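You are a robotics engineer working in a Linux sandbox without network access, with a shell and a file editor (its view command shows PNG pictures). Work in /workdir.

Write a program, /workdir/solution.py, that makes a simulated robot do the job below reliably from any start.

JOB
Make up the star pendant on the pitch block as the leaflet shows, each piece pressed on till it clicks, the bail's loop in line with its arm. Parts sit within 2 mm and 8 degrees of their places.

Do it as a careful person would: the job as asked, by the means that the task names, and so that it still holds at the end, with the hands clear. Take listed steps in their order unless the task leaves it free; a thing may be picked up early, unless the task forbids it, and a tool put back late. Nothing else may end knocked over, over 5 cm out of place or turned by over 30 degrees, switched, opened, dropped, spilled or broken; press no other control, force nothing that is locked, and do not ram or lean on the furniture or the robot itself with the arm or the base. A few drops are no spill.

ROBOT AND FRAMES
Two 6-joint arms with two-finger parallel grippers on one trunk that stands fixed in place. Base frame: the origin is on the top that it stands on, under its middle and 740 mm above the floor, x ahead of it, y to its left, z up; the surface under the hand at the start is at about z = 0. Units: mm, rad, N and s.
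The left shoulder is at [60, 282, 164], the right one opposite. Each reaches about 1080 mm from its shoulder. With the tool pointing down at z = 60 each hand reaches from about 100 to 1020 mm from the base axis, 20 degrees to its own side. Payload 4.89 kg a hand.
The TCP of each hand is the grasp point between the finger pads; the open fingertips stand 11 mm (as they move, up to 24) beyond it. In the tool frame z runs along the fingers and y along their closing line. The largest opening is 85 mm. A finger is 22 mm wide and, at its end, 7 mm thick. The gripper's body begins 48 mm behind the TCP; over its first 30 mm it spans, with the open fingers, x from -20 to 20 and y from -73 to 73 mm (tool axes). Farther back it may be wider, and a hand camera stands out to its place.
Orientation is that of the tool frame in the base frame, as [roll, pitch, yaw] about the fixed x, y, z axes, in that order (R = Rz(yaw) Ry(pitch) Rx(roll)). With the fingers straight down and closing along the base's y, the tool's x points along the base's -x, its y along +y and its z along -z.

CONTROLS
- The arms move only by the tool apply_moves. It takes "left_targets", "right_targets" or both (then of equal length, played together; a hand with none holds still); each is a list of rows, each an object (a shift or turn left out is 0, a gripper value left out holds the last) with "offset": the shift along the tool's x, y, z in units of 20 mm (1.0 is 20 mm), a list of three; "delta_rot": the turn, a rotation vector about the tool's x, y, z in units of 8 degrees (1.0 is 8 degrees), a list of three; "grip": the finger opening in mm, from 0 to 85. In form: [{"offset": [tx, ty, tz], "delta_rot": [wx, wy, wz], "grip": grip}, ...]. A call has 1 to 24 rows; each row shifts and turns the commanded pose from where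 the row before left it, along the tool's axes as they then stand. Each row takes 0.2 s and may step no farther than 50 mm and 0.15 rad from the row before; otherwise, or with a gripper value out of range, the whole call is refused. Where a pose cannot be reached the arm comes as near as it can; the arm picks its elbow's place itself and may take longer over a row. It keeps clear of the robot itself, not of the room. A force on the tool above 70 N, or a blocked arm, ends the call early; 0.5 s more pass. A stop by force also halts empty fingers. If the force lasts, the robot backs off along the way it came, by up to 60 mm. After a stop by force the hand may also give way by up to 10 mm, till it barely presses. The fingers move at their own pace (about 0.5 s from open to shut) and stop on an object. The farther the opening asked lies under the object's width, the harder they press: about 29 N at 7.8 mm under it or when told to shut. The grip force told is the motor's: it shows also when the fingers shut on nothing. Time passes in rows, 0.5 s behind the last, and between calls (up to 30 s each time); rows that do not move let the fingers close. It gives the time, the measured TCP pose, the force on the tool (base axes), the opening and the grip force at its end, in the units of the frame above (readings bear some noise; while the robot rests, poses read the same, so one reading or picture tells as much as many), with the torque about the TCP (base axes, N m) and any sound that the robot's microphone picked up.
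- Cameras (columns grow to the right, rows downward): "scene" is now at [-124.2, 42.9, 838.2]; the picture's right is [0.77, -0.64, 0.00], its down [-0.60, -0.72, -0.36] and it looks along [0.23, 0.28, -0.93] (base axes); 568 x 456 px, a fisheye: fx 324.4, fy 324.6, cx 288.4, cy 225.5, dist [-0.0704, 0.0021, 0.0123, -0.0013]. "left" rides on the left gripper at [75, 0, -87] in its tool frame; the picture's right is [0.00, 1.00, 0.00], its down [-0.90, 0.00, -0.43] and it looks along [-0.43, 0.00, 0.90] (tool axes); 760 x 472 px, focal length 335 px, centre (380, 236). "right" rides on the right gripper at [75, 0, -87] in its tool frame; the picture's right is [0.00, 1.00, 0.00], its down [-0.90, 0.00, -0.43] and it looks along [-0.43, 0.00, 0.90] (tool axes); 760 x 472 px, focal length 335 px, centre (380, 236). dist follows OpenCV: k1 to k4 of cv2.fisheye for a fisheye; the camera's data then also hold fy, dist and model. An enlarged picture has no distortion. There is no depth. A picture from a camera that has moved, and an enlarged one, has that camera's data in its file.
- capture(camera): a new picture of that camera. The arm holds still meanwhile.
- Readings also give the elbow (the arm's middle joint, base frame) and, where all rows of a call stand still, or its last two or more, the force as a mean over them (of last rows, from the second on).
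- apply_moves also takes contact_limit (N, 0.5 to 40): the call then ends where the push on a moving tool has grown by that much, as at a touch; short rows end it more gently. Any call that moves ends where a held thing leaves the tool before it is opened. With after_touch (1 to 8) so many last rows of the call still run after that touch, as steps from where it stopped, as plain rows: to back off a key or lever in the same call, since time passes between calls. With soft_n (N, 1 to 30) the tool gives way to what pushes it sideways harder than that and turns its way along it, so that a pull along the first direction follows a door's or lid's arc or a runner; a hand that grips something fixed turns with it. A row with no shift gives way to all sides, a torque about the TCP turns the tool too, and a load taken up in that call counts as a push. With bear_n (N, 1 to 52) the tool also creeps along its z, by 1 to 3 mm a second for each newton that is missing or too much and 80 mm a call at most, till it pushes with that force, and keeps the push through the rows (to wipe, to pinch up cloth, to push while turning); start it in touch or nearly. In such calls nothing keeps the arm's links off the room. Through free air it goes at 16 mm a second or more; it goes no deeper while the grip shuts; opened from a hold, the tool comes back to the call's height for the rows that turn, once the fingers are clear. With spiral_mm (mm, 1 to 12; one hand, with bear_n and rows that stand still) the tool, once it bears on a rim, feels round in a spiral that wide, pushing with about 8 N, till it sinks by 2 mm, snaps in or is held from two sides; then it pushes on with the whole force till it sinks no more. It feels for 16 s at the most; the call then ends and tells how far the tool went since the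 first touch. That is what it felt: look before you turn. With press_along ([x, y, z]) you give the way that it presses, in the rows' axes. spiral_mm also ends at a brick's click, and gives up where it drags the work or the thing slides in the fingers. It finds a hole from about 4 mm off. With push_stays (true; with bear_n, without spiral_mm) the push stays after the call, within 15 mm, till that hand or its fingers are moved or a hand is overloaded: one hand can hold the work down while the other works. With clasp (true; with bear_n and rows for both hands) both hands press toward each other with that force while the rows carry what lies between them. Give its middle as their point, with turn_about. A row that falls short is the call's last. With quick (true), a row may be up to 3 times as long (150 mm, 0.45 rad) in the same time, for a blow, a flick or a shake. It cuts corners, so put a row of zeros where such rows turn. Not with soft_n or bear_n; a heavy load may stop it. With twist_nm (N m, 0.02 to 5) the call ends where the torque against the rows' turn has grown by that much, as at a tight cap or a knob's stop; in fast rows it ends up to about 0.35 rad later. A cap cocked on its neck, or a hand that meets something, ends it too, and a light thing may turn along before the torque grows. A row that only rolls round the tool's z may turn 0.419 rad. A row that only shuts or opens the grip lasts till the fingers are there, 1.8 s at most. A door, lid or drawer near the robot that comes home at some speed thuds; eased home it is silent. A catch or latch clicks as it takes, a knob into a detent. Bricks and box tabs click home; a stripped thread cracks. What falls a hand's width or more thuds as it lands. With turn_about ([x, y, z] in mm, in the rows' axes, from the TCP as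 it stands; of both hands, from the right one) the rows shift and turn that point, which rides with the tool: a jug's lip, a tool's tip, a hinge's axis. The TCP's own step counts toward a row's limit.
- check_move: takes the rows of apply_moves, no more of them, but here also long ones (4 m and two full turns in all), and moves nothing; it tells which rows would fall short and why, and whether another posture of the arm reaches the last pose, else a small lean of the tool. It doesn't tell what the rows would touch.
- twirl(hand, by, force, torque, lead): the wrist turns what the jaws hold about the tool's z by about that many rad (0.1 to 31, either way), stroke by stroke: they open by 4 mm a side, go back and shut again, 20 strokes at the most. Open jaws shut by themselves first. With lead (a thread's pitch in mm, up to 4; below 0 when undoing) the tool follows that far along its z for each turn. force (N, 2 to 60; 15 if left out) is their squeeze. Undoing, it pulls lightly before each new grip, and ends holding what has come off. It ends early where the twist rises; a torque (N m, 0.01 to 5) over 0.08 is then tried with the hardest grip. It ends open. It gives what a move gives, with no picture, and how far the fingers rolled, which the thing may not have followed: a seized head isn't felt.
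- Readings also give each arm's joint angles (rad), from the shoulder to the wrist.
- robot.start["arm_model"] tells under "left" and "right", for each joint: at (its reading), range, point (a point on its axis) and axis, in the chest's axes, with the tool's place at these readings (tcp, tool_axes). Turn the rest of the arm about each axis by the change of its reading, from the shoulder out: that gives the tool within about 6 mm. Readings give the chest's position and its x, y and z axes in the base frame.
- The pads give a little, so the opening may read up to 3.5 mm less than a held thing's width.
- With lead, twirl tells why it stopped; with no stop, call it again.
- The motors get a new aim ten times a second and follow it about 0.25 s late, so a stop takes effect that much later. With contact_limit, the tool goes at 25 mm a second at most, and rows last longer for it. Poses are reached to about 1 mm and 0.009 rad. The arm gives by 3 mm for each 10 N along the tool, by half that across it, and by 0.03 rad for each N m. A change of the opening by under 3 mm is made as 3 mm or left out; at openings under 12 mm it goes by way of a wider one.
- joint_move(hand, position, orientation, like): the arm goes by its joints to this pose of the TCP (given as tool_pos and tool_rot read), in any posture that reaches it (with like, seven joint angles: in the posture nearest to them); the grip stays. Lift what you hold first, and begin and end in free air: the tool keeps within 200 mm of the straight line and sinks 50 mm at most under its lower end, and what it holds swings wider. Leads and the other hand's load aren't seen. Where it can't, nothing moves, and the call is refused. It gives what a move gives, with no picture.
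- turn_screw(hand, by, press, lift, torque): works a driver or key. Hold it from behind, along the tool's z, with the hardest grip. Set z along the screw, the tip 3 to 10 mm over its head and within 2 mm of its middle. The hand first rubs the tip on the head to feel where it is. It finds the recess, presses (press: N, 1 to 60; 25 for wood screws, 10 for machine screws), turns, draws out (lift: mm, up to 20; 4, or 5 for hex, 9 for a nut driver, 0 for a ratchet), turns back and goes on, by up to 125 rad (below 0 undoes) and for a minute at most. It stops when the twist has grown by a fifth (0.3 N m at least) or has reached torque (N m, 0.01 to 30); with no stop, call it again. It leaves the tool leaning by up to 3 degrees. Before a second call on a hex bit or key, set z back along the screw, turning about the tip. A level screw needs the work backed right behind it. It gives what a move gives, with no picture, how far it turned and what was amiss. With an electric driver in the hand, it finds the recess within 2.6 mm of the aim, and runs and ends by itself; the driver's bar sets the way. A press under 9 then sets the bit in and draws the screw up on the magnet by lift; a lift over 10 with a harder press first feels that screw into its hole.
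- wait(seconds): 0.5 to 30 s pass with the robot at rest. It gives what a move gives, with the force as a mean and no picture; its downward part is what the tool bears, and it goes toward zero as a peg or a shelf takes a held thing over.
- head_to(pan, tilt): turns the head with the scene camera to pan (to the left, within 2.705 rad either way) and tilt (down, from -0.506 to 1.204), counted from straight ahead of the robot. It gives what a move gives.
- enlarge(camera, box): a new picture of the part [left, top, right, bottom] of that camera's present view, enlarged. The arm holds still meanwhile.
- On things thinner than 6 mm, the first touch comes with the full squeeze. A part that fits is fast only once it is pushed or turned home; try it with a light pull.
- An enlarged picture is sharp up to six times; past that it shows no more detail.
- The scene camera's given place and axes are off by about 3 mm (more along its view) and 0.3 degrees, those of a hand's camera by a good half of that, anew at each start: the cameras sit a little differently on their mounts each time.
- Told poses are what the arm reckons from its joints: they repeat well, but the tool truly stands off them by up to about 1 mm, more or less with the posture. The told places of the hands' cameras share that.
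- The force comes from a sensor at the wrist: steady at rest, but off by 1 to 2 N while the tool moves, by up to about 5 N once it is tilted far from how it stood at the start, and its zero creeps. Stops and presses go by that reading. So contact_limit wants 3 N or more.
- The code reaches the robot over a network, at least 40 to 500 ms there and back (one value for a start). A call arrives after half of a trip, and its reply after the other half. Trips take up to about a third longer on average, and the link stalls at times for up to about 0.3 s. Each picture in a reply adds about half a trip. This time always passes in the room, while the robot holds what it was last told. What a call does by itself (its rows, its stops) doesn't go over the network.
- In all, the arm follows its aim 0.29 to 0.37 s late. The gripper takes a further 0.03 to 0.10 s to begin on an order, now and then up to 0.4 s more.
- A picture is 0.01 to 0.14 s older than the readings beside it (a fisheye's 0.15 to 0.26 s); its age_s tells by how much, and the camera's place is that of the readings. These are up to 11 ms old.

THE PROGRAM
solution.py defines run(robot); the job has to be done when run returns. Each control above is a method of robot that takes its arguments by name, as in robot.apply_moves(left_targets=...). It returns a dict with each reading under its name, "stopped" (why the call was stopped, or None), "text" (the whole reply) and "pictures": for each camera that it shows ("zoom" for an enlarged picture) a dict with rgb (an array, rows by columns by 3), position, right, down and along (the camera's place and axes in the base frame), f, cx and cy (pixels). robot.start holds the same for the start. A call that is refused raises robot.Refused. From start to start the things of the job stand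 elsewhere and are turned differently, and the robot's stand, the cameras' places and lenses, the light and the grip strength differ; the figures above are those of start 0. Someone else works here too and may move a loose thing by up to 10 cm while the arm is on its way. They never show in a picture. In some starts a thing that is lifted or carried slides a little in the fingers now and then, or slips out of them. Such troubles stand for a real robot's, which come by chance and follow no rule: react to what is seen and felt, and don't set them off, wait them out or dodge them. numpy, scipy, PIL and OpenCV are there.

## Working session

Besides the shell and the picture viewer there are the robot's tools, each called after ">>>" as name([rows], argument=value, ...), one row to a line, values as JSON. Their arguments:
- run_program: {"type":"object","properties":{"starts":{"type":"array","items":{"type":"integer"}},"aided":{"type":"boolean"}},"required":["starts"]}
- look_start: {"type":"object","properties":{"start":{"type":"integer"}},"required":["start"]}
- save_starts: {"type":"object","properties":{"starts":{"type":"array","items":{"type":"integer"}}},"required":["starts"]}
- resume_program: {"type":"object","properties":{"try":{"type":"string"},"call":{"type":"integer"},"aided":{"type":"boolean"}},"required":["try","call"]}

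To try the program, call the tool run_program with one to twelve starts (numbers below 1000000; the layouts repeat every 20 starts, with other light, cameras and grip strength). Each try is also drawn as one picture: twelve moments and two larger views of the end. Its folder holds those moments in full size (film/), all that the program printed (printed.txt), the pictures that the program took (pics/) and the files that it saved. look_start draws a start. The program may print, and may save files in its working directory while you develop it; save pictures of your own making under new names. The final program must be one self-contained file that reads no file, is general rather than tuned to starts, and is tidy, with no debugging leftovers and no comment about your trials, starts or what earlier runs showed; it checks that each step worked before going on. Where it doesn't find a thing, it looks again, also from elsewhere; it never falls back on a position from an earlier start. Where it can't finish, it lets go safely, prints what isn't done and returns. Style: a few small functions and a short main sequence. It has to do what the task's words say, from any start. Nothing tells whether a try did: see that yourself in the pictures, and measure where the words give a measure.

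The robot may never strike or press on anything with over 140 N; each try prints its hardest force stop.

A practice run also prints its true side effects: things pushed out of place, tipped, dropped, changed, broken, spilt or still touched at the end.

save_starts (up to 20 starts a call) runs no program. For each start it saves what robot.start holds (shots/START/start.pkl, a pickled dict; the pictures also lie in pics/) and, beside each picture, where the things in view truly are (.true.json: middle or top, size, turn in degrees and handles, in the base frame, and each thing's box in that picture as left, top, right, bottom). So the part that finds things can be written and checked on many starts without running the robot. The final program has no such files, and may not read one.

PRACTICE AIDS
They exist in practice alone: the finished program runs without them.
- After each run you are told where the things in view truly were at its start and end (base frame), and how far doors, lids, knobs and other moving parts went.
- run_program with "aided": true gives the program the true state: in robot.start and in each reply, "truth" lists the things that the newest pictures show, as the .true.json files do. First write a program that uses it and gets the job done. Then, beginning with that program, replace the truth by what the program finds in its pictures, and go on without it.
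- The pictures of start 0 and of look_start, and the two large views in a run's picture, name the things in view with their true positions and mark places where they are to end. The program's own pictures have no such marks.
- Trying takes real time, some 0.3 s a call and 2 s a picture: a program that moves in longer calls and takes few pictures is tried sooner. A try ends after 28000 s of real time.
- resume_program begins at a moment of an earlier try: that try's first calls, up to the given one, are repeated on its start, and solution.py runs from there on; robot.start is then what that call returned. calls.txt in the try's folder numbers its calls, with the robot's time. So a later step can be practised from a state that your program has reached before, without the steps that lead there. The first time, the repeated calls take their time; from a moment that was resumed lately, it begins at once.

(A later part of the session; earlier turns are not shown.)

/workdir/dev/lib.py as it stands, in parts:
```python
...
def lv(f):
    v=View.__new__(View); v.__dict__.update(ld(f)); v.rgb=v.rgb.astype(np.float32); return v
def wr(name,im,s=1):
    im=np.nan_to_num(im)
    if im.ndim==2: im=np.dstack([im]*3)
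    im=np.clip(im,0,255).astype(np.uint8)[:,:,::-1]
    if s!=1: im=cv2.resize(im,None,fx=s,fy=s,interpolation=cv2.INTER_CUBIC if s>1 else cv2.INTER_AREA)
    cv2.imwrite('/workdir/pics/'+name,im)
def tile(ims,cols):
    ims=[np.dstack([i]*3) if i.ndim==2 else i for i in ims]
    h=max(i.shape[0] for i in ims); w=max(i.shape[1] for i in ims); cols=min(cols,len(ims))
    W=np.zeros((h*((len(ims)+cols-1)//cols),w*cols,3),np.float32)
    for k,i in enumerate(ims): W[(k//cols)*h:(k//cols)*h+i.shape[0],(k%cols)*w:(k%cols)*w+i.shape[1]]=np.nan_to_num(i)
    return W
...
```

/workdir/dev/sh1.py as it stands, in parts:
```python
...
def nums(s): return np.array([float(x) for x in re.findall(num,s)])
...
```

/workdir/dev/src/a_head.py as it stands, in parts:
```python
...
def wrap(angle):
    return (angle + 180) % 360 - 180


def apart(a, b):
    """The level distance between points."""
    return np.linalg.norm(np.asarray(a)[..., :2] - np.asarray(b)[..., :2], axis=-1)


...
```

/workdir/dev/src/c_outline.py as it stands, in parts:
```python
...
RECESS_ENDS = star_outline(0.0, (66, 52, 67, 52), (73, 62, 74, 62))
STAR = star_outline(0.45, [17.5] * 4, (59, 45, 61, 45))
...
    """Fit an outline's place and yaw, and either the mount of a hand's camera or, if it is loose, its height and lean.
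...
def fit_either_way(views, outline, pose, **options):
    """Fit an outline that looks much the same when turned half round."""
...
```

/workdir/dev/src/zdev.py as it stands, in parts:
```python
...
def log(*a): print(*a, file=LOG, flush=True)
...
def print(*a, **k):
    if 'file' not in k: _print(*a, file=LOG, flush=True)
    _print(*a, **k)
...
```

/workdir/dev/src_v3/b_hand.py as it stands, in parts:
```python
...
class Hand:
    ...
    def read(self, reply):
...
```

View /workdir/runs/024_start205/film.png

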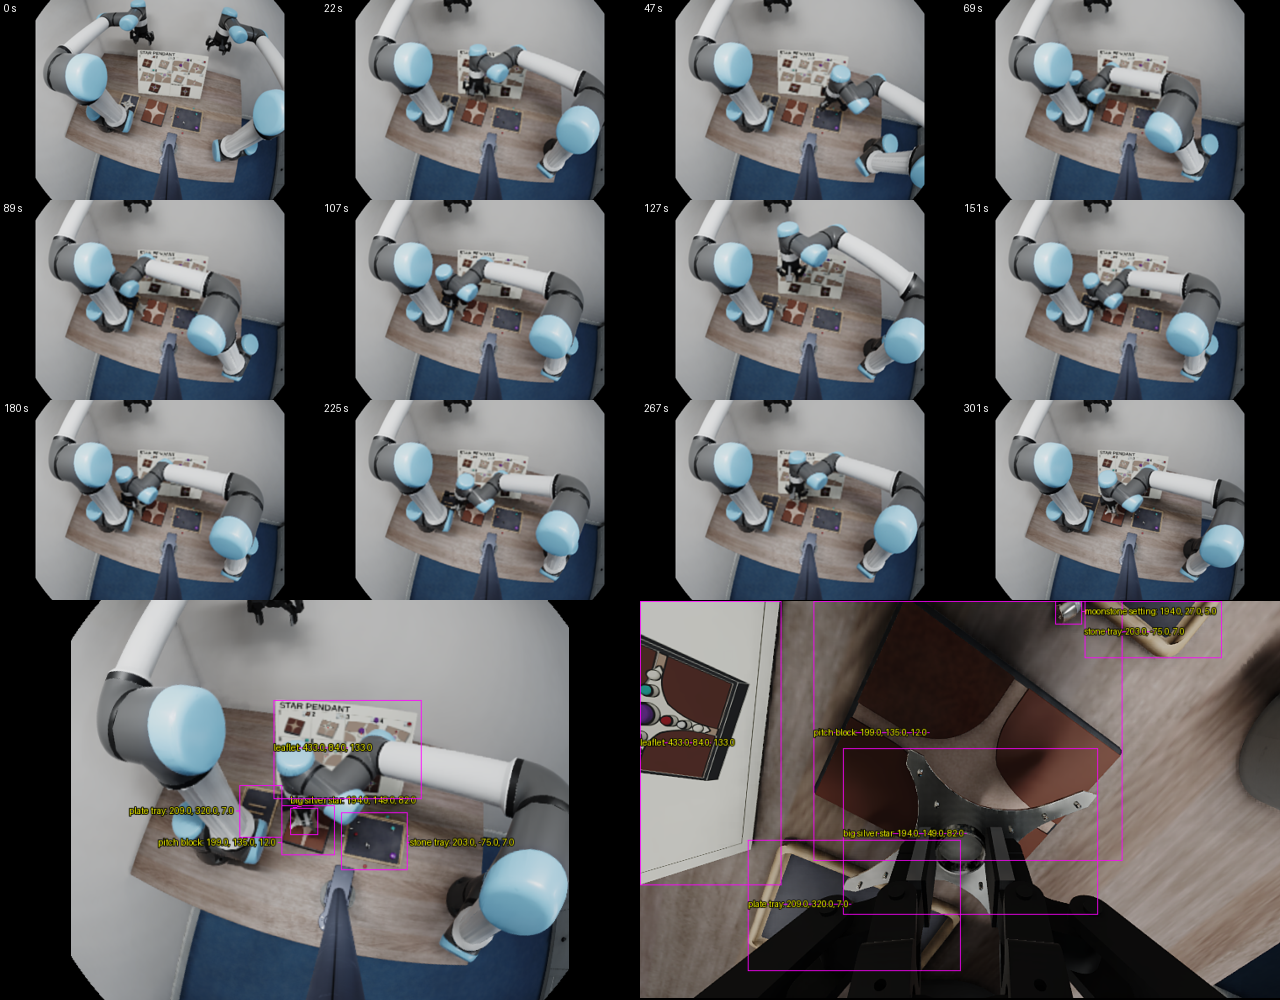

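```bash
cd /workdir/dev; cat > sh3.py <<'E'
from sh1 import *
for f in sorted(glob.glob('/workdir/runs/021*/log.txt')):
    L=open(f).read().split('\n'); out=[]
    for i,l in enumerate(L):
        if l.startswith('#') and 'measure_star' in l:
            vs=[lv(f[:-7]+m.split()[1]+'.pk') for m in L[i:i+40] if m.startswith('  look')][:2]
            old=[nums(m) for m in L[i:i+40] if m.startswith('  fit_outline')]; o=max(old[:2],key=lambda a:a[4])
            if o[2]<20: continue
            p,s=fit_either_way(vs,STAR,o[:4],reaches=(6.,4.,3.,1.5,.6),loose=True)
            b,sb=fit_outline(vs,RECESS_ENDS,old[2][:4],depth=1.5,reaches=(2.5,1.2,.6))
            out.append(f'z {p[2]:.1f} sh {s:.2f} tilt {np.hypot(*p[4:]):.1f} ends {sb:.2f} d {apart(p,b):.2f} {wrap(p[3]-b[3]):.2f}')
    print(f[-11:-8],' | '.join(out))
wr('w.png',tile([lv(f).rgb[::-1,::-1] for f in ('/workdir/runs/024_start211/v0297.pk','/workdir/runs/024_start214/v0361.pk')],2))
E
python3 sh3.py
```

```text
200 z 23.8 sh 0.96 tilt 0.3 ends 0.75 d 0.35 0.13 | z 22.7 sh 0.84 tilt 0.3 ends 0.76 d 0.26 0.09
201 z 23.1 sh 0.92 tilt 0.5 ends 0.79 d 0.34 -0.06 | z 22.5 sh 0.80 tilt 0.5 ends 0.60 d 0.16 0.37
202 z 23.0 sh 0.87 tilt 0.7 ends 0.62 d 0.26 0.07 | z 23.5 sh 0.82 tilt 1.1 ends 0.71 d 0.17 -0.00
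204 z 22.6 sh 0.95 tilt 0.8 ends 0.71 d 0.12 0.24 | z 23.5 sh 0.85 tilt 1.0 ends 0.80 d 0.08 -0.14
205 z 24.1 sh 0.89 tilt 0.4 ends 0.63 d 0.22 0.17 | z 23.7 sh 0.83 tilt 0.4 ends 0.79 d 0.07 0.39
206 z 23.2 sh 0.92 tilt 1.2 ends 0.59 d 0.32 -0.09 | z 22.8 sh 0.80 tilt 1.5 ends 0.60 d 0.10 0.18
207 z 23.2 sh 0.91 tilt 0.8 ends 0.82 d 0.12 0.26 | z 23.5 sh 0.82 tilt 0.6 ends 0.86 d 0.13 0.08
211 z 22.4 sh 0.99 tilt 0.2 ends 0.76 d 0.21 0.09 | z 23.1 sh 0.86 tilt 0.1 ends 0.84 d 0.28 0.29
212 z 22.4 sh 0.99 tilt 0.7 ends 0.68 d 0.17 0.10 | z 23.2 sh 0.84 tilt 0.3 ends 0.88 d 0.22 -0.02
213 z 22.9 sh 0.95 tilt 1.1 ends 0.75 d 0.40 0.10 | z 23.6 sh 0.76 tilt 0.5 ends 0.74 d 0.43 0.09
216 z 23.0 sh 0.95 tilt 1.2 ends 0.65 d 0.19 -0.01
217 z 23.0 sh 0.93 tilt 1.9 ends 0.72 d 0.04 -0.17 | z 22.9 sh 0.82 tilt 1.9 ends 0.71 d 0.11 0.18
```

View /workdir/pics/w.png

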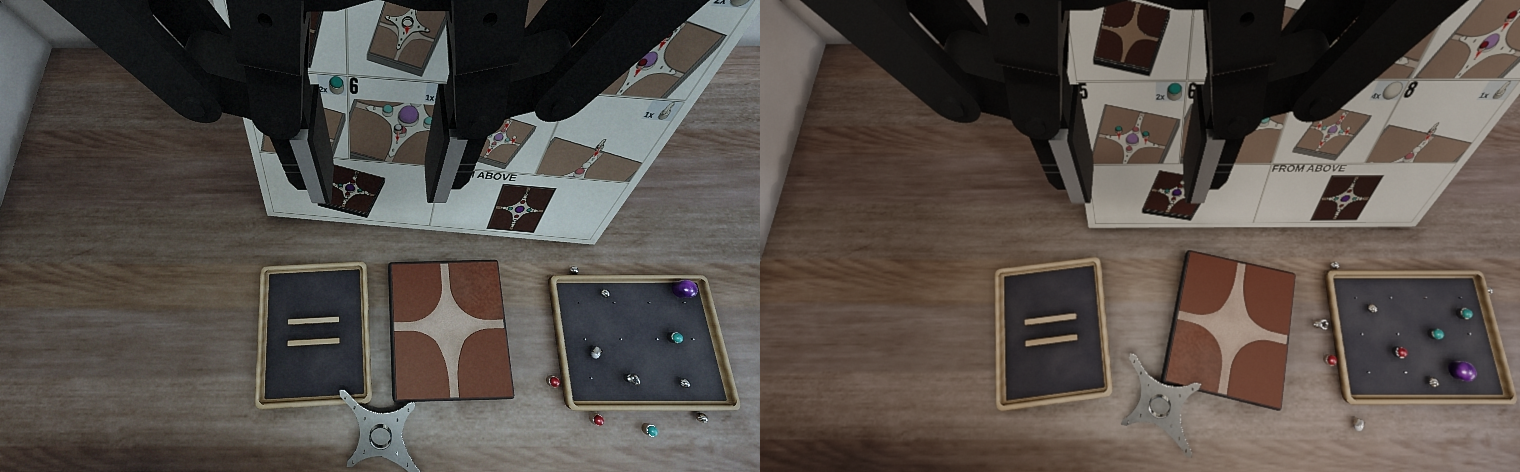

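```bash
cd /workdir/dev && ls src && wc -l src/*.py && cat src/i_star.py src/j_main.py src/zdev.py
```

```text
a_head.py
b_hand.py
c_outline.py
d_shapes.py
e_bench.py
f_looking.py
g_grasps.py
h_steps.py
i_star.py
j_main.py
zdev.py
   87 src/a_head.py
  146 src/b_hand.py
  120 src/c_outline.py
  179 src/d_shapes.py
  116 src/e_bench.py
  139 src/f_looking.py
   86 src/g_grasps.py
  216 src/h_steps.py
   84 src/i_star.py
   30 src/j_main.py
   91 src/zdev.py
 1294 total
# The star

def search_star(bench):
    """Look from high above for a star that was moved or has slipped; the empty recess has the same shape."""
    view = bench.view(bench.right, (bench.star[:3] + bench.block[:3]) / 2, 400, 10, 1, 0, 10)
    for avoid in (bench.block, None):
        bench.star, score = search_outline(view, STAR, STAR_ON_TRAY_Z, range(-180, 180, 3), avoid=avoid)
        if score > 0.6:
            return


def measure_star(bench):
    """Measure the star, however it lies; returns whether that is between the recess's walls."""
    hand, point = bench.right, bench.star[:3]
    views = [bench.view(hand, point, 200, 10, 1.7, 0, 10), bench.view(hand, point, 180, 20, 1.5, 120)]
    star, share = fit_either_way(views, STAR, bench.star, reaches=(6.0, 4.0, 3.0, 1.5, 0.6), loose=True)
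    if share < 0.45:
        raise Setback("the star is not where it was")
    bench.star = star
    block, share = fit_outline(views, RECESS_ENDS, bench.block, depth=1.5, reaches=(2.5, 1.2, 0.6))
    return share > 0.25 and apart(star, block) < 1.2 and abs(wrap(star[3] - block[3])) < 1.5


def lift_star(bench):
    """Take the star by its bezel; returns where its origin is in the hand and its yaw from the hand's."""
    hand, point, normal, at = bench.right, bench.star[:3], axes_of(bench.star)[:, 2], pad_point(0, -1.3, 25)
    heading, tip = np.degrees([np.arctan2(normal[1], normal[0]), np.arccos(normal[2])])
    level = [((bench.star[3] + 45) % 90 + more, 0) for more in (90, 0, -90)]
    leaning = [(hand.wound(heading, point), tip), (hand.wound(heading + 180, point), -tip)]
    hand.grip(32)
    bench.travel(hand, *(Aim(point + normal * 25, *stand, at) for stand in leaning * int(tip > 4) + level))
    if hand.lower(point, at) < 4.5:
        hand.grip(15)
    if not hand.holds() or abs(hand.width - 24) > 3.5:
        hand.grip(36)
        hand.rise(40)
        raise Setback("the fingers did not get the star's bezel")
    star, _ = fit_outline([hand.look(point, 1.5)], STAR, bench.star, reaches=(2.5, 1.2, 0.6))
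    at = hand.rot.T @ (star[:3] - hand.pos)
    hand.rise(50)
    return at, star[3] - hand.yaw


def lay_star(bench, at, twist):
    """Measure the recess from above it and lay the held star in."""
    hand = bench.right
    for _ in range(4):
        point = bench.block[:3]
        bench.travel(hand, Aim(point + UP * 35, hand.wound(bench.block[3] - twist, point), 0, at))
        block, share = fit_outline([hand.look_down(1.5)], RECESS, bench.block, depth=1.5)
        if share < 0.28:
            search_block(bench, hand)
            continue
        bench.block = block
        if apart(block, point) < 3:
            break
    bench.star = np.r_[bench.block[:2], STAR_Z, bench.block[3]]
    bench.travel(hand, Aim(bench.star[:3] + UP * 20, hand.wound(bench.block[3] - twist, point), 0, at))
    hand.lower(bench.star[:3] + UP * 6, at, 5)
    hand.lower(bench.star[:3] - UP * 2, at, 0.7)
    hand.play([{}] * 4, bear_n=15, spiral_mm=2)
    hand.grip(33)
    hand.rise(40)


def seat_star(bench):
    """See to it that the star lies in the recess."""
    lost = False
    for _ in range(8):
        try:
            if lost:
                search_block(bench, bench.right)
                search_star(bench)
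            lost = False
            if measure_star(bench):
                bench.star = np.r_[bench.star[:2], STAR_Z, bench.star[3]]
                return
            lay_star(bench, *lift_star(bench))
        except Setback as setback:
            print("Trying again:", setback)
            lost = True
    raise Failure("the star could not be seated in the recess")


def let_go(hand):
    """Lower what the hand holds onto whatever is below it, open and rise."""
    if hand.holds():
        hand.lower(hand.pos * [1, 1, 0], np.zeros(3), 4)
        hand.grip(min(hand.width + 10, 85))
    hand.rise(60)


def run(robot):
    bench = Bench(robot)
    try:
        survey(bench)
        bench.park(bench.right)
        calibrate(bench, bench.left)
        bench.park(bench.left)
        calibrate(bench, bench.right)
        seat_star(bench)
        for step in LEAFLET_STEPS:
            fit_in(bench, *step)
        bench.park(bench.left)
        seat_star(bench)
        bench.park(bench.right)
        print("The pendant is made up.")
    except (Failure, Setback, robot.Refused) as trouble:
        print("Stopped:", trouble)
        print("Not fitted:", ", ".join(kind for kind, *_ in LEAFLET_STEPS[len(bench.fitted):]) or "nothing")
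        for hand in (bench.left, bench.right):
            let_go(hand)




import pickle, time, functools, traceback
np.set_printoptions(precision=2, suppress=True, linewidth=200)
G = dict(n=0, truth=[], t=0, bench=None, k=0)
LOG = open('log.txt', 'a')
def log(*a): print(*a, file=LOG, flush=True)
_print = print
def print(*a, **k):
    if 'file' not in k: _print(*a, file=LOG, flush=True)
    _print(*a, **k)
def save(name, obj): pickle.dump(obj, open(name + '.pk', 'wb'))
def dump(name, view): save(name, dict(view.__dict__, rgb=view.rgb.astype(np.uint8)))
def plain(o):
    if isinstance(o, tuple): return tuple(plain(x) for x in o)
    if isinstance(o, list): return [plain(x) for x in o]
    return o
def snap(name):
    b = G['bench']
    save(name, dict(block=b.block, star=b.star, tray=b.tray, leaflet=b.leaflet, fitted=b.fitted, spots=plain(b.spots), examined=plain(b.examined), mL=b.left.mount, mR=b.right.mount, yL=b.left.yaw, yR=b.right.yaw))
class Spy:
    def __init__(self, robot): self.r = robot; self.start = robot.start; self.Refused = robot.Refused
    def __getattr__(self, name):
        def call(**k):
            r = getattr(self.r, name)(**k); G['n'] += 1; G['t'] = r.get('time_s', G['t'])
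            if r.get('truth'): G['truth'] = r['truth']
            if G['t'] > G.get('cap', 2500): raise RuntimeError('time cap')
            if name == 'check_move' and 'fall short' in r['text']: log(f"    #{G['n']} check: {r['text'][:150]}")
            if name == 'apply_moves':
                side = 'left' if 'left_targets' in k else 'right'
                more = r['text'].split('head pan, tilt')[1].split('\n', 1)[1:]
                more = ' | '.join(l for l in ''.join(more).split('\n') if l.strip() and not l.startswith(('truth', 'stopped')))
                opts = {a: b for a, b in k.items() if 'targets' not in a}
                g = k[side + '_targets'][0].get('grip')
                if opts or r['stopped'] or more or g is not None:
                    log(f"    #{G['n']} {side[0]} {opts or ''} {'' if g is None else f'grip {g:.0f}'} pos {r[side + '_tool_pos']} F {r[side + '_ft_force']} w {r[side + '_width']} {str(r['stopped'] or '').split(';')[0].replace('stopped in row ', '').replace('the force on the tool changed by as much as was asked', 'TOUCH').replace(' (right hand)', '').replace(' (left hand)', '')[:120]} {more[:300]}")
            return r
        return call
def short(o):
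    if isinstance(o, (float, np.floating)): return f'{o:.2f}'
    if isinstance(o, (tuple, list)): return '(' + ', '.join(short(x) for x in o[:8]) + ')'
    if isinstance(o, (Bench, View)): return '_'
    if isinstance(o, Hand): return o.side
    if isinstance(o, np.ndarray) and o.size > 8: return '..'
    return str(o) if not callable(o) else ''
def traced(name, args=True, result=True):
    f = globals()[name]
    def g(*a, **k):
        if args: log(f"#{G['n']} t{G['t']:.0f} {name}", *[short(x) for x in a if not isinstance(x, Bench)])
        r = f(*a, **k)
        if result: log(f"  {name} ->", short(r))
        return r
    globals()[name] = g
for name in ('pick', 'set_down', 'stand_up', 'carry_aside', 'nudge', 'hand_over', 'press_top', 'press_on', 'search_block', 'lay_star', 'roll_upright', 'lift_star', 'measure_star', 'search_star'): traced(name, result=False)
for name in ('search_outline', 'fit_outline', 'fit_piece', 'hover', 'choose'): traced(name, args=False)
_look = Hand.look
def look(self, point, zoom):
    v = _look(self, point, zoom); v.n = G['n']; dump(f"v{G['n']:04d}", v); log(f"  look v{G['n']:04d} x{zoom:.1f}"); return v
Hand.look = look
_identify = identify
def identify(views, colour, point):
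    p = _identify(views, colour, point)
    near = [t for t in G['truth'] if t['size'][0] < 30 and apart(t['centre'], point) < 12]
    t = min(near, key=lambda t: apart(t['centre'], point)) if near else None
    save(f"id{G['n']:04d}", dict(views=[v.n for v in views], colour=colour, point=point, truth=t, piece=plain(p)))
    log(f"#{G['n']} identify {colour} {point} -> {short(p)}  TRUTH", t and (t['name'], t['centre'], t['yaw'], t['tilt']))
    return p
_scan = scan
def scan(bench, shift, *a):
    r = _scan(bench, shift, *a); snap(f"s{G['n']:04d}"); save(f"t{G['n']:04d}", G['truth'])
    log(f"#{G['n']} scan {shift}", ' '.join(f"{s.colour[:3]}{s.strength:.2f}@{s.point[0]:.0f},{s.point[1]:.0f}" for s in bench.spots))
    return r
_calibrate = calibrate
def calibrate(bench, hand):
    _calibrate(bench, hand); log('MOUNT', hand.side, hand.mount, bench.block)
_fit_in = fit_in
def fit_in(bench, kind, *place):
    snap(f"f{G['n']:04d}"); log(f"=== #{G['n']} t{G['t']:.0f} {kind} {place}"); _fit_in(bench, kind, *place)
_Bench = Bench.__init__
def binit(self, robot): _Bench(self, robot); G['bench'] = self
Bench.__init__ = binit
def restore(bench, d):
    bench.block, bench.star, bench.tray, bench.leaflet = (np.array(d[k]) for k in ('block', 'star', 'tray', 'leaflet'))
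    bench.fitted = list(d['fitted']); bench.left.mount, bench.right.mount = np.array(d['mL']), np.array(d['mR']); bench.left.yaw, bench.right.yaw = d['yL'], d['yR']
_run = run
def run(robot):
    t0 = time.time()
    try: main(Spy(robot))
    except Exception: print(traceback.format_exc()[-500:])
    print(f"calls {G['n']} sim {G['t']:.0f}s real {time.time() - t0:.0f}s")
main = _run
```

```bash
cd /workdir/dev && cat src/a_head.py src/b_hand.py src/c_outline.py
```

```text
"""Make up the star pendant on the pitch block.

Lengths are in mm and angles in degrees. A pose is (x, y, z, yaw) in the base frame. The star's own
frame has its origin in the bezel and its y toward the bail. A piece's origin is the middle of its base.
"""
import re
from collections import namedtuple

import cv2
import numpy as np
from scipy import ndimage, optimize
from scipy.spatial.transform import Rotation

LEAFLET_STEPS = [("amethyst", 0, 0), ("garnet", 0, 25), ("garnet", 0, -25), ("turquoise", 25, 0), ("turquoise", -25, 0),
                 ("moonstone", 0, -41), ("ball", 0, 41), ("ball", 41, 0), ("ball", -41, 0), ("ball", 0, -56),
                 ("bail", 0, 55.5)]
FELT_Z, STAR_ON_TRAY_Z, PITCH_Z, STAR_Z = 6.0, 14.3, 23.7, 24.2
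UP = np.array([0.0, 0.0, 1.0])
CAMERA_AT = np.array([75.0, 0.0, -87.0])
CAMERA_AXES = Rotation.from_euler("zy", [90, -25.5], degrees=True).as_matrix()

Aim = namedtuple("Aim", "point yaw tilt at", defaults=(0.0, 0.0, np.zeros(3)))
Spot = namedtuple("Spot", "colour point strength")
Piece = namedtuple("Piece", "kind base heading tip")
Grasp = namedtuple("Grasp", "point yaw tilt at width")


class Setback(Exception):
    """A step went wrong and may be tried again; the message says how."""


class Failure(Exception):
    """The job cannot go on."""


def turn(axis, degrees):
    return Rotation.from_euler(axis, degrees, degrees=True).as_matrix()


def unit(v):
    return v / np.linalg.norm(v, axis=-1, keepdims=True)


def wrap(angle):
    return (angle + 180) % 360 - 180


def apart(a, b):
    """The level distance between points."""
    return np.linalg.norm(np.asarray(a)[..., :2] - np.asarray(b)[..., :2], axis=-1)


def axes_of(pose):
    """The pose of a thing that does not lie level has two more numbers: its rotation vector about x and y."""
    return Rotation.from_rotvec(np.r_[pose, 0, 0, 0][4:7], degrees=True).as_matrix() @ turn("z", pose[3])


def placed(pose, points):
    """Points of a thing with this pose, in the base frame."""
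    return np.asarray(points, float) @ axes_of(pose).T + pose[:3]


def lean(heading, tip):
    """Axes of a piece that is tipped by `tip` toward `heading`."""
    return turn("z", heading) @ turn("y", tip)


def attitude(yaw, tilt=0.0):
    """Tool axes: fingers down, then leant so that the camera rises, then turned about the vertical."""
    return lean(yaw, tilt) * [-1, 1, -1]


def tool_pose(point, yaw, tilt, at):
    """The TCP's position and axes when the tool's point `at` is at `point`."""
    return point - attitude(yaw, tilt) @ at, attitude(yaw, tilt)


def pad_point(x, depth, width, y=0.0):
    """The tool point that lies `depth` behind the fingertips at this opening."""
    return np.array([x, y, np.sqrt(57.5 ** 2 - (width / 2 - 5.7) ** 2) - 33.0 - depth])


def sight_point(distance, aside):
    """The tool point at this distance from the camera, `aside` degrees from the tool's z toward the fingers."""
    return CAMERA_AT + turn("y", -aside) @ UP * distance


# Hands and their cameras

class View:
    """A picture of a hand camera. Its pose is taken from the tool's, so that eye and fingers err alike."""

    def __init__(self, picture, hand):
        self.rgb = picture["rgb"].astype(np.float32)
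        self.f, self.centre = picture["f"], np.array([picture["cx"], picture["cy"]]) - 0.5
        self.told_axes, self.told_origin = hand.rot @ CAMERA_AXES, hand.where(CAMERA_AT)
        self.correct(hand.mount)

    def correct(self, mount):
        self.origin = self.told_origin + self.told_axes @ mount[:3]
        self.axes = self.told_axes @ Rotation.from_rotvec(mount[3:], degrees=True).as_matrix()

    def project(self, points):
        q = (points - self.origin) @ self.axes
        return self.centre + self.f * q[..., :2] / q[..., 2:]

    def lift(self, pixels, z):
        """The points at height z that these pixels show."""
        rays = (pixels - self.centre) / self.f @ self.axes[:, :2].T + self.axes[:, 2]
        return self.origin + rays * ((z - self.origin[2]) / rays[..., 2])[..., None]

    def sample(self, image, points):
        pixels = self.project(points).astype(np.float32)
        return cv2.remap(image, pixels, None, cv2.INTER_LINEAR, borderValue=(np.nan,) * 3)

    def plan(self, z, reach, step):
        """A level grid round the picture's middle (x grows with the column, y with the row) and its colours."""
        steps = np.arange(-reach, reach, step)
        grid = self.lift(np.array([380, 236]), z) + np.dstack([*np.meshgrid(steps, steps), np.zeros((len(steps),) * 2)])
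        return grid, self.sample(self.rgb, grid)


class Hand:
    """One arm. Moves name a point `at` of the tool and the place where it is to go."""

    def __init__(self, robot, side):
        self.robot, self.side = robot, side
        self.foot = np.array(robot.start["arm_model"][side]["point"][0][:2])
        self.mount, self.lag, self.clicked, self.yaw = np.zeros(6), np.zeros(3), False, 0.0
        self.read(robot.start)
        self.asked = self.yaw, self.tilt

    def read(self, reply):
        self.pos = np.array(reply[self.side + "_tool_pos"], float)
        self.rot = Rotation.from_euler("xyz", reply[self.side + "_tool_rot"]).as_matrix()
        self.yaw += wrap(np.degrees(np.arctan2(-self.rot[0, 1], self.rot[1, 1])) - self.yaw)
        self.tilt = np.degrees(np.arctan2(self.rot[2, 0], -self.rot[2, 2]))
        self.width, self.squeeze = reply[self.side + "_width"], reply[self.side + "_gripper_force"]
        self.force = np.array(reply[self.side + "_ft_force"], float)
        self.clicked |= bool(re.search("heard:.*(snap|click)", reply["text"]))

    def where(self, at):
        return self.pos + self.rot @ at

    def bearing(self, point):
        """The yaw that is the middle of the wrist's range at this point."""
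        x, y = point[:2] - self.foot
        return np.degrees(np.arctan2(y, x) + np.sign(self.foot[1]) * np.arcsin(133 / max(np.hypot(x, y), 133)))

    def wound(self, yaw, point):
        """The same yaw, counted within the wrist's range."""
        return self.bearing(point) + wrap(yaw - self.bearing(point))

    def path(self, aims, step=40.0, turn_step=7.0):
        """Poses of the TCP, as (position, axes), on straight legs through these aims."""
        poses, yaw, tilt = [(self.pos, self.rot)], self.yaw, self.tilt
        for aim in aims:
            pos, rot = poses[-1]
            slant = Rotation.from_matrix(attitude(yaw, tilt).T @ rot).as_rotvec()
            start, end = np.r_[pos + rot @ aim.at, yaw, tilt, slant], np.r_[aim.point, aim.yaw, aim.tilt, 0, 0, 0]
            swing = np.linalg.norm((end - start)[3:5]) + np.degrees(np.linalg.norm(slant))
            way = np.linalg.norm((end - start)[:3]) + np.radians(swing) * np.linalg.norm(aim.at)
            for station in np.linspace(start, end, int(max(way / step, swing / turn_step)) + 2)[1:]:
                rot = attitude(*station[3:5]) @ Rotation.from_rotvec(station[5:]).as_matrix()
                poses.append((station[:3] - rot @ aim.at, rot))
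            yaw, tilt = aim.yaw, aim.tilt
        return poses[1:]

    def rows(self, poses):
        """Rows count from the commanded pose, which leads the measured one by `lag`."""
        return [{"offset": list(rot.T @ (new_pos - pos) / 20),
                 "delta_rot": list(Rotation.from_matrix(rot.T @ new_rot).as_rotvec(degrees=True) / 8)}
                for (pos, rot), (new_pos, new_rot) in zip([(self.pos + self.lag, self.rot)] + poses, poses)]

    def reaches(self, *aims):
        rows = self.rows(self.path(aims, 150, 40))[:24]
        return "fall short" not in self.robot.check_move(**{self.side + "_targets": rows})["text"]

    def play(self, rows, **options):
        """Run rows; returns why they were stopped, if they were."""
        for first in range(0, len(rows), 24):
            reply = self.robot.apply_moves(**{self.side + "_targets": rows[first:first + 24]}, **options)
            self.read(reply)
            if reply["stopped"]:
                return reply["stopped"]

    def follow(self, aims, step=40.0, **options):
        poses = self.path(aims, step)
        stopped = self.play(self.rows(poses) + [{}], **options)
        short = poses[-1][0] - self.pos
        self.asked, self.lag = aims[-1][1:3], 0.7 * short * (not stopped and np.linalg.norm(short) < 2)
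        return stopped

    def move(self, point, yaw=None, tilt=None, at=np.zeros(3), step=40.0, **options):
        """A yaw or tilt that is left out stays as it was last asked."""
        yaw, tilt = (old if new is None else new for old, new in zip(self.asked, (yaw, tilt)))
        return self.follow([Aim(np.asarray(point, float), yaw, tilt, at)], step, **options)

    def lower(self, point, at, step=2.0, yaw=None):
        """Go down gently till something is touched; returns how far above the point that was."""
        self.move(point, yaw, at=at, step=step, contact_limit=3.5)
        return self.where(at)[2] - point[2]

    def press(self, forces, idle):
        """Bear down in steps till a click is heard, and yield to what pushes sideways; `idle` is the force in free air."""
        for force in forces:
            if not self.clicked:
                give = np.clip((self.force - idle) / 5, -1.2, 1.2) * [1, 1, 0]
                self.play([{"offset": list(self.rot.T @ give / 20)}] + [{}] * 4, bear_n=force)
        self.play([{}] * 4, bear_n=max(idle[2], 0) + 3)

    def rise(self, by):
        self.move(self.pos + UP * by, self.yaw, self.tilt, step=12)

    def grip(self, width):
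        self.play([{"grip": float(width)}, {}])

    def holds(self):
        return self.width > 1.5 and self.squeeze > 5

    def look(self, point, zoom):
        """An enlarged picture centred on `point`, as far as the camera's field allows."""
        q = (point - self.where(CAMERA_AT)) @ self.rot @ CAMERA_AXES
        size = np.array([760, 472])
        half = size / 2 / zoom
        centre = np.clip(size / 2 + 335 * q[:2] / q[2], half, size - half)
        box = [int(round(v)) for v in (*(centre - half), *(centre + half))]
        return View(self.robot.enlarge(camera=self.side, box=box)["pictures"]["zoom"], self)

    def look_down(self, zoom):
        return self.look(self.where(CAMERA_AT) - UP * 100, zoom)


# Flat things: the recess, the star, the tray's felt and the leaflet's foot

def star_outline(inset, starts, ends):
    """Points and outward normals along the sides of the four arms."""
    points, normals = [], []
    for angle, waist, start, end in zip((0, 90, 180, 270), (46, 46, 61.5, 46), starts, ends):
        along = np.arange(start, end, 1.0)
        half = 4.65 + 11.8 * (np.maximum(waist - along, 0) / (waist - 16.45)) ** 2.2
        for side in (1, -1):
            normal = unit(np.column_stack([side + 0 * half, -np.gradient(half), 0 * half]))
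            point = np.column_stack([side * half, along, 0 * half]) - inset * normal
            points.append(point @ turn("z", angle).T)
            normals.append(normal @ turn("z", angle).T)
    return np.vstack(points), np.vstack(normals)


def rectangle(half_x, half_y):
    """Points and outward normals round a rectangle."""
    points, normals = [], []
    for angle, (reach, half) in zip((0, 90, 180, 270), [(half_x, half_y), (half_y, half_x)] * 2):
        along = np.arange(-half, half, 1.5)
        points.append(np.column_stack([reach + 0 * along, along, 0 * along]) @ turn("z", angle).T)
        normals.append(np.tile(turn("z", angle)[:, 0], (len(along), 1)))
    return np.vstack(points), np.vstack(normals)


RECESS = star_outline(0.0, [17.5] * 4, (70, 60, 72, 60))
RECESS_ENDS = star_outline(0.0, (66, 52, 67, 52), (73, 62, 74, 62))
STAR = star_outline(0.45, [17.5] * 4, (59, 45, 61, 45))
PITCH = tuple(map(np.vstack, zip(RECESS, rectangle(63, 74))))
FELT = rectangle(85.7, 65.7)
LEAFLET_FOOT = tuple(part[:280] for part in rectangle(0, 210))


def brightness(rgb):
    return np.sqrt(rgb[..., 1] + rgb[..., 2])


def darkness(rgb):
    return -np.sqrt(rgb[..., 0])


def edge_field(image):
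    """Each pixel's edge direction as a doubled angle, and its squared strength."""
    down, right = np.nan_to_num(np.gradient(image.reshape(*image.shape[:2], -1), axis=(0, 1)))
    return np.dstack([(right ** 2 - down ** 2).sum(-1), (2 * right * down).sum(-1)]), (right ** 2 + down ** 2).sum(-1)


def search_outline(view, outline, z, yaws, faint=0.06, avoid=None):
    """The pose in which an outline best meets the edges in a picture, anywhere but at `avoid`, and how well."""
    grid, rgb = view.plan(z, 450, 1.8)
    field, strength = edge_field(cv2.GaussianBlur(np.log(rgb + 20), (0, 0), 0.8))
    field = (field / (strength + faint ** 2)[..., None]).astype(np.float32)
    half = int(np.linalg.norm(outline[0], axis=1).max() / 1.8) + 1
    centres, best = grid[half:-half, half:-half], (None, -1)
    allowed = None if avoid is None else np.uint8(apart(centres, avoid) > 10)
    for yaw in yaws:
        points, normals = (part @ turn("z", yaw).T for part in outline)
        columns, rows = np.rint(points[:, :2].T / 1.8 + half).astype(int)
        angle = 2 * np.arctan2(normals[:, 1], normals[:, 0])
        pattern = np.zeros((2 * half + 1, 2 * half + 1, 2), np.float32)
        np.add.at(pattern, (rows, columns), np.column_stack([np.cos(angle), np.sin(angle)]) / len(angle))
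        _, score, _, (column, row) = cv2.minMaxLoc(cv2.matchTemplate(field, pattern, cv2.TM_CCORR), allowed)
        if score > best[1]:
            best = np.r_[centres[row, column], yaw], score
    return best


def outline_in(view, outline, pose, depth):
    """The outline as the view sees it: the far walls of a recess show their foot."""
    points, normals = placed(pose, outline[0]), outline[1] @ axes_of(pose).T
    points[((view.origin - points) * normals).sum(1) < 0, 2] -= depth
    return points, normals


def edges_in(view, image, points, normals, reach):
    """For each point, the pixel of the steepest fall along its normal, and whether there is one."""
    steps = np.arange(-reach - 0.3, reach + 0.31, 0.04)
    tracks = points[:, None] + normals[:, None] * steps[:, None]
    fall = -ndimage.gaussian_filter1d(view.sample(image, tracks), 3, axis=1, order=1, mode="nearest")
    per_pixel = np.nan_to_num(fall.max(1)) / 0.04 * np.linalg.norm(points - view.origin, axis=1) / view.f
    pixels = view.project(tracks[np.arange(len(points)), fall.argmax(1)])
    return pixels, per_pixel > max(0.6, 0.25 * np.percentile(per_pixel, 80))


def fit_outline(views, outline, pose, channel=brightness, depth=0.0, hand=None, reaches=(4.0, 1.5, 0.6), loose=False):
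    """Fit an outline's place and yaw, and either the mount of a hand's camera or, if it is loose, its height and lean.

    Returns the pose and the share of the outline that was found in its place."""
    images = [channel(view.rgb) for view in views]
    guess = np.r_[pose[:4], hand.mount if hand else [0, 0] if loose else []]
    prior = np.array([0.01, 0.01, 0.01, 0.01, 0.05, 0.05, 0.05, 0.5, 0.5, 0.5])[:len(guess)]

    def pose_of(x):
        return x if loose else np.r_[x[:2], pose[2], x[3], pose[4:]]

    def misses(x):
        found = []
        for view, (pixels, seen) in zip(views, edges):
            if hand:
                view.correct(x[4:])
            points, normals = outline_in(view, outline, pose_of(x), depth)
            found.append(((view.lift(pixels, points[:, 2]) - points) * normals).sum(1)[seen])
        return np.concatenate(found)

    x = guess
    for reach in reaches:
        edges = [edges_in(view, image, *outline_in(view, outline, pose_of(x), depth), reach) for view, image in zip(views, images)]
        x = optimize.least_squares(lambda x: np.r_[misses(x), prior * (x - guess)], x, loss="cauchy", f_scale=reach / 4).x
    share = (abs(misses(x)) < 0.6 * reaches[-1]).sum() / len(views) / len(outline[0])
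    if hand:
        hand.mount = x[4:]
    return pose_of(x), share


def fit_either_way(views, outline, pose, **options):
    """Fit an outline that looks much the same when turned half round."""
    return max((fit_outline(views, outline, pose[:4] + [0, 0, 0, flip], **options) for flip in (0, 180)), key=lambda fit: fit[1])
```

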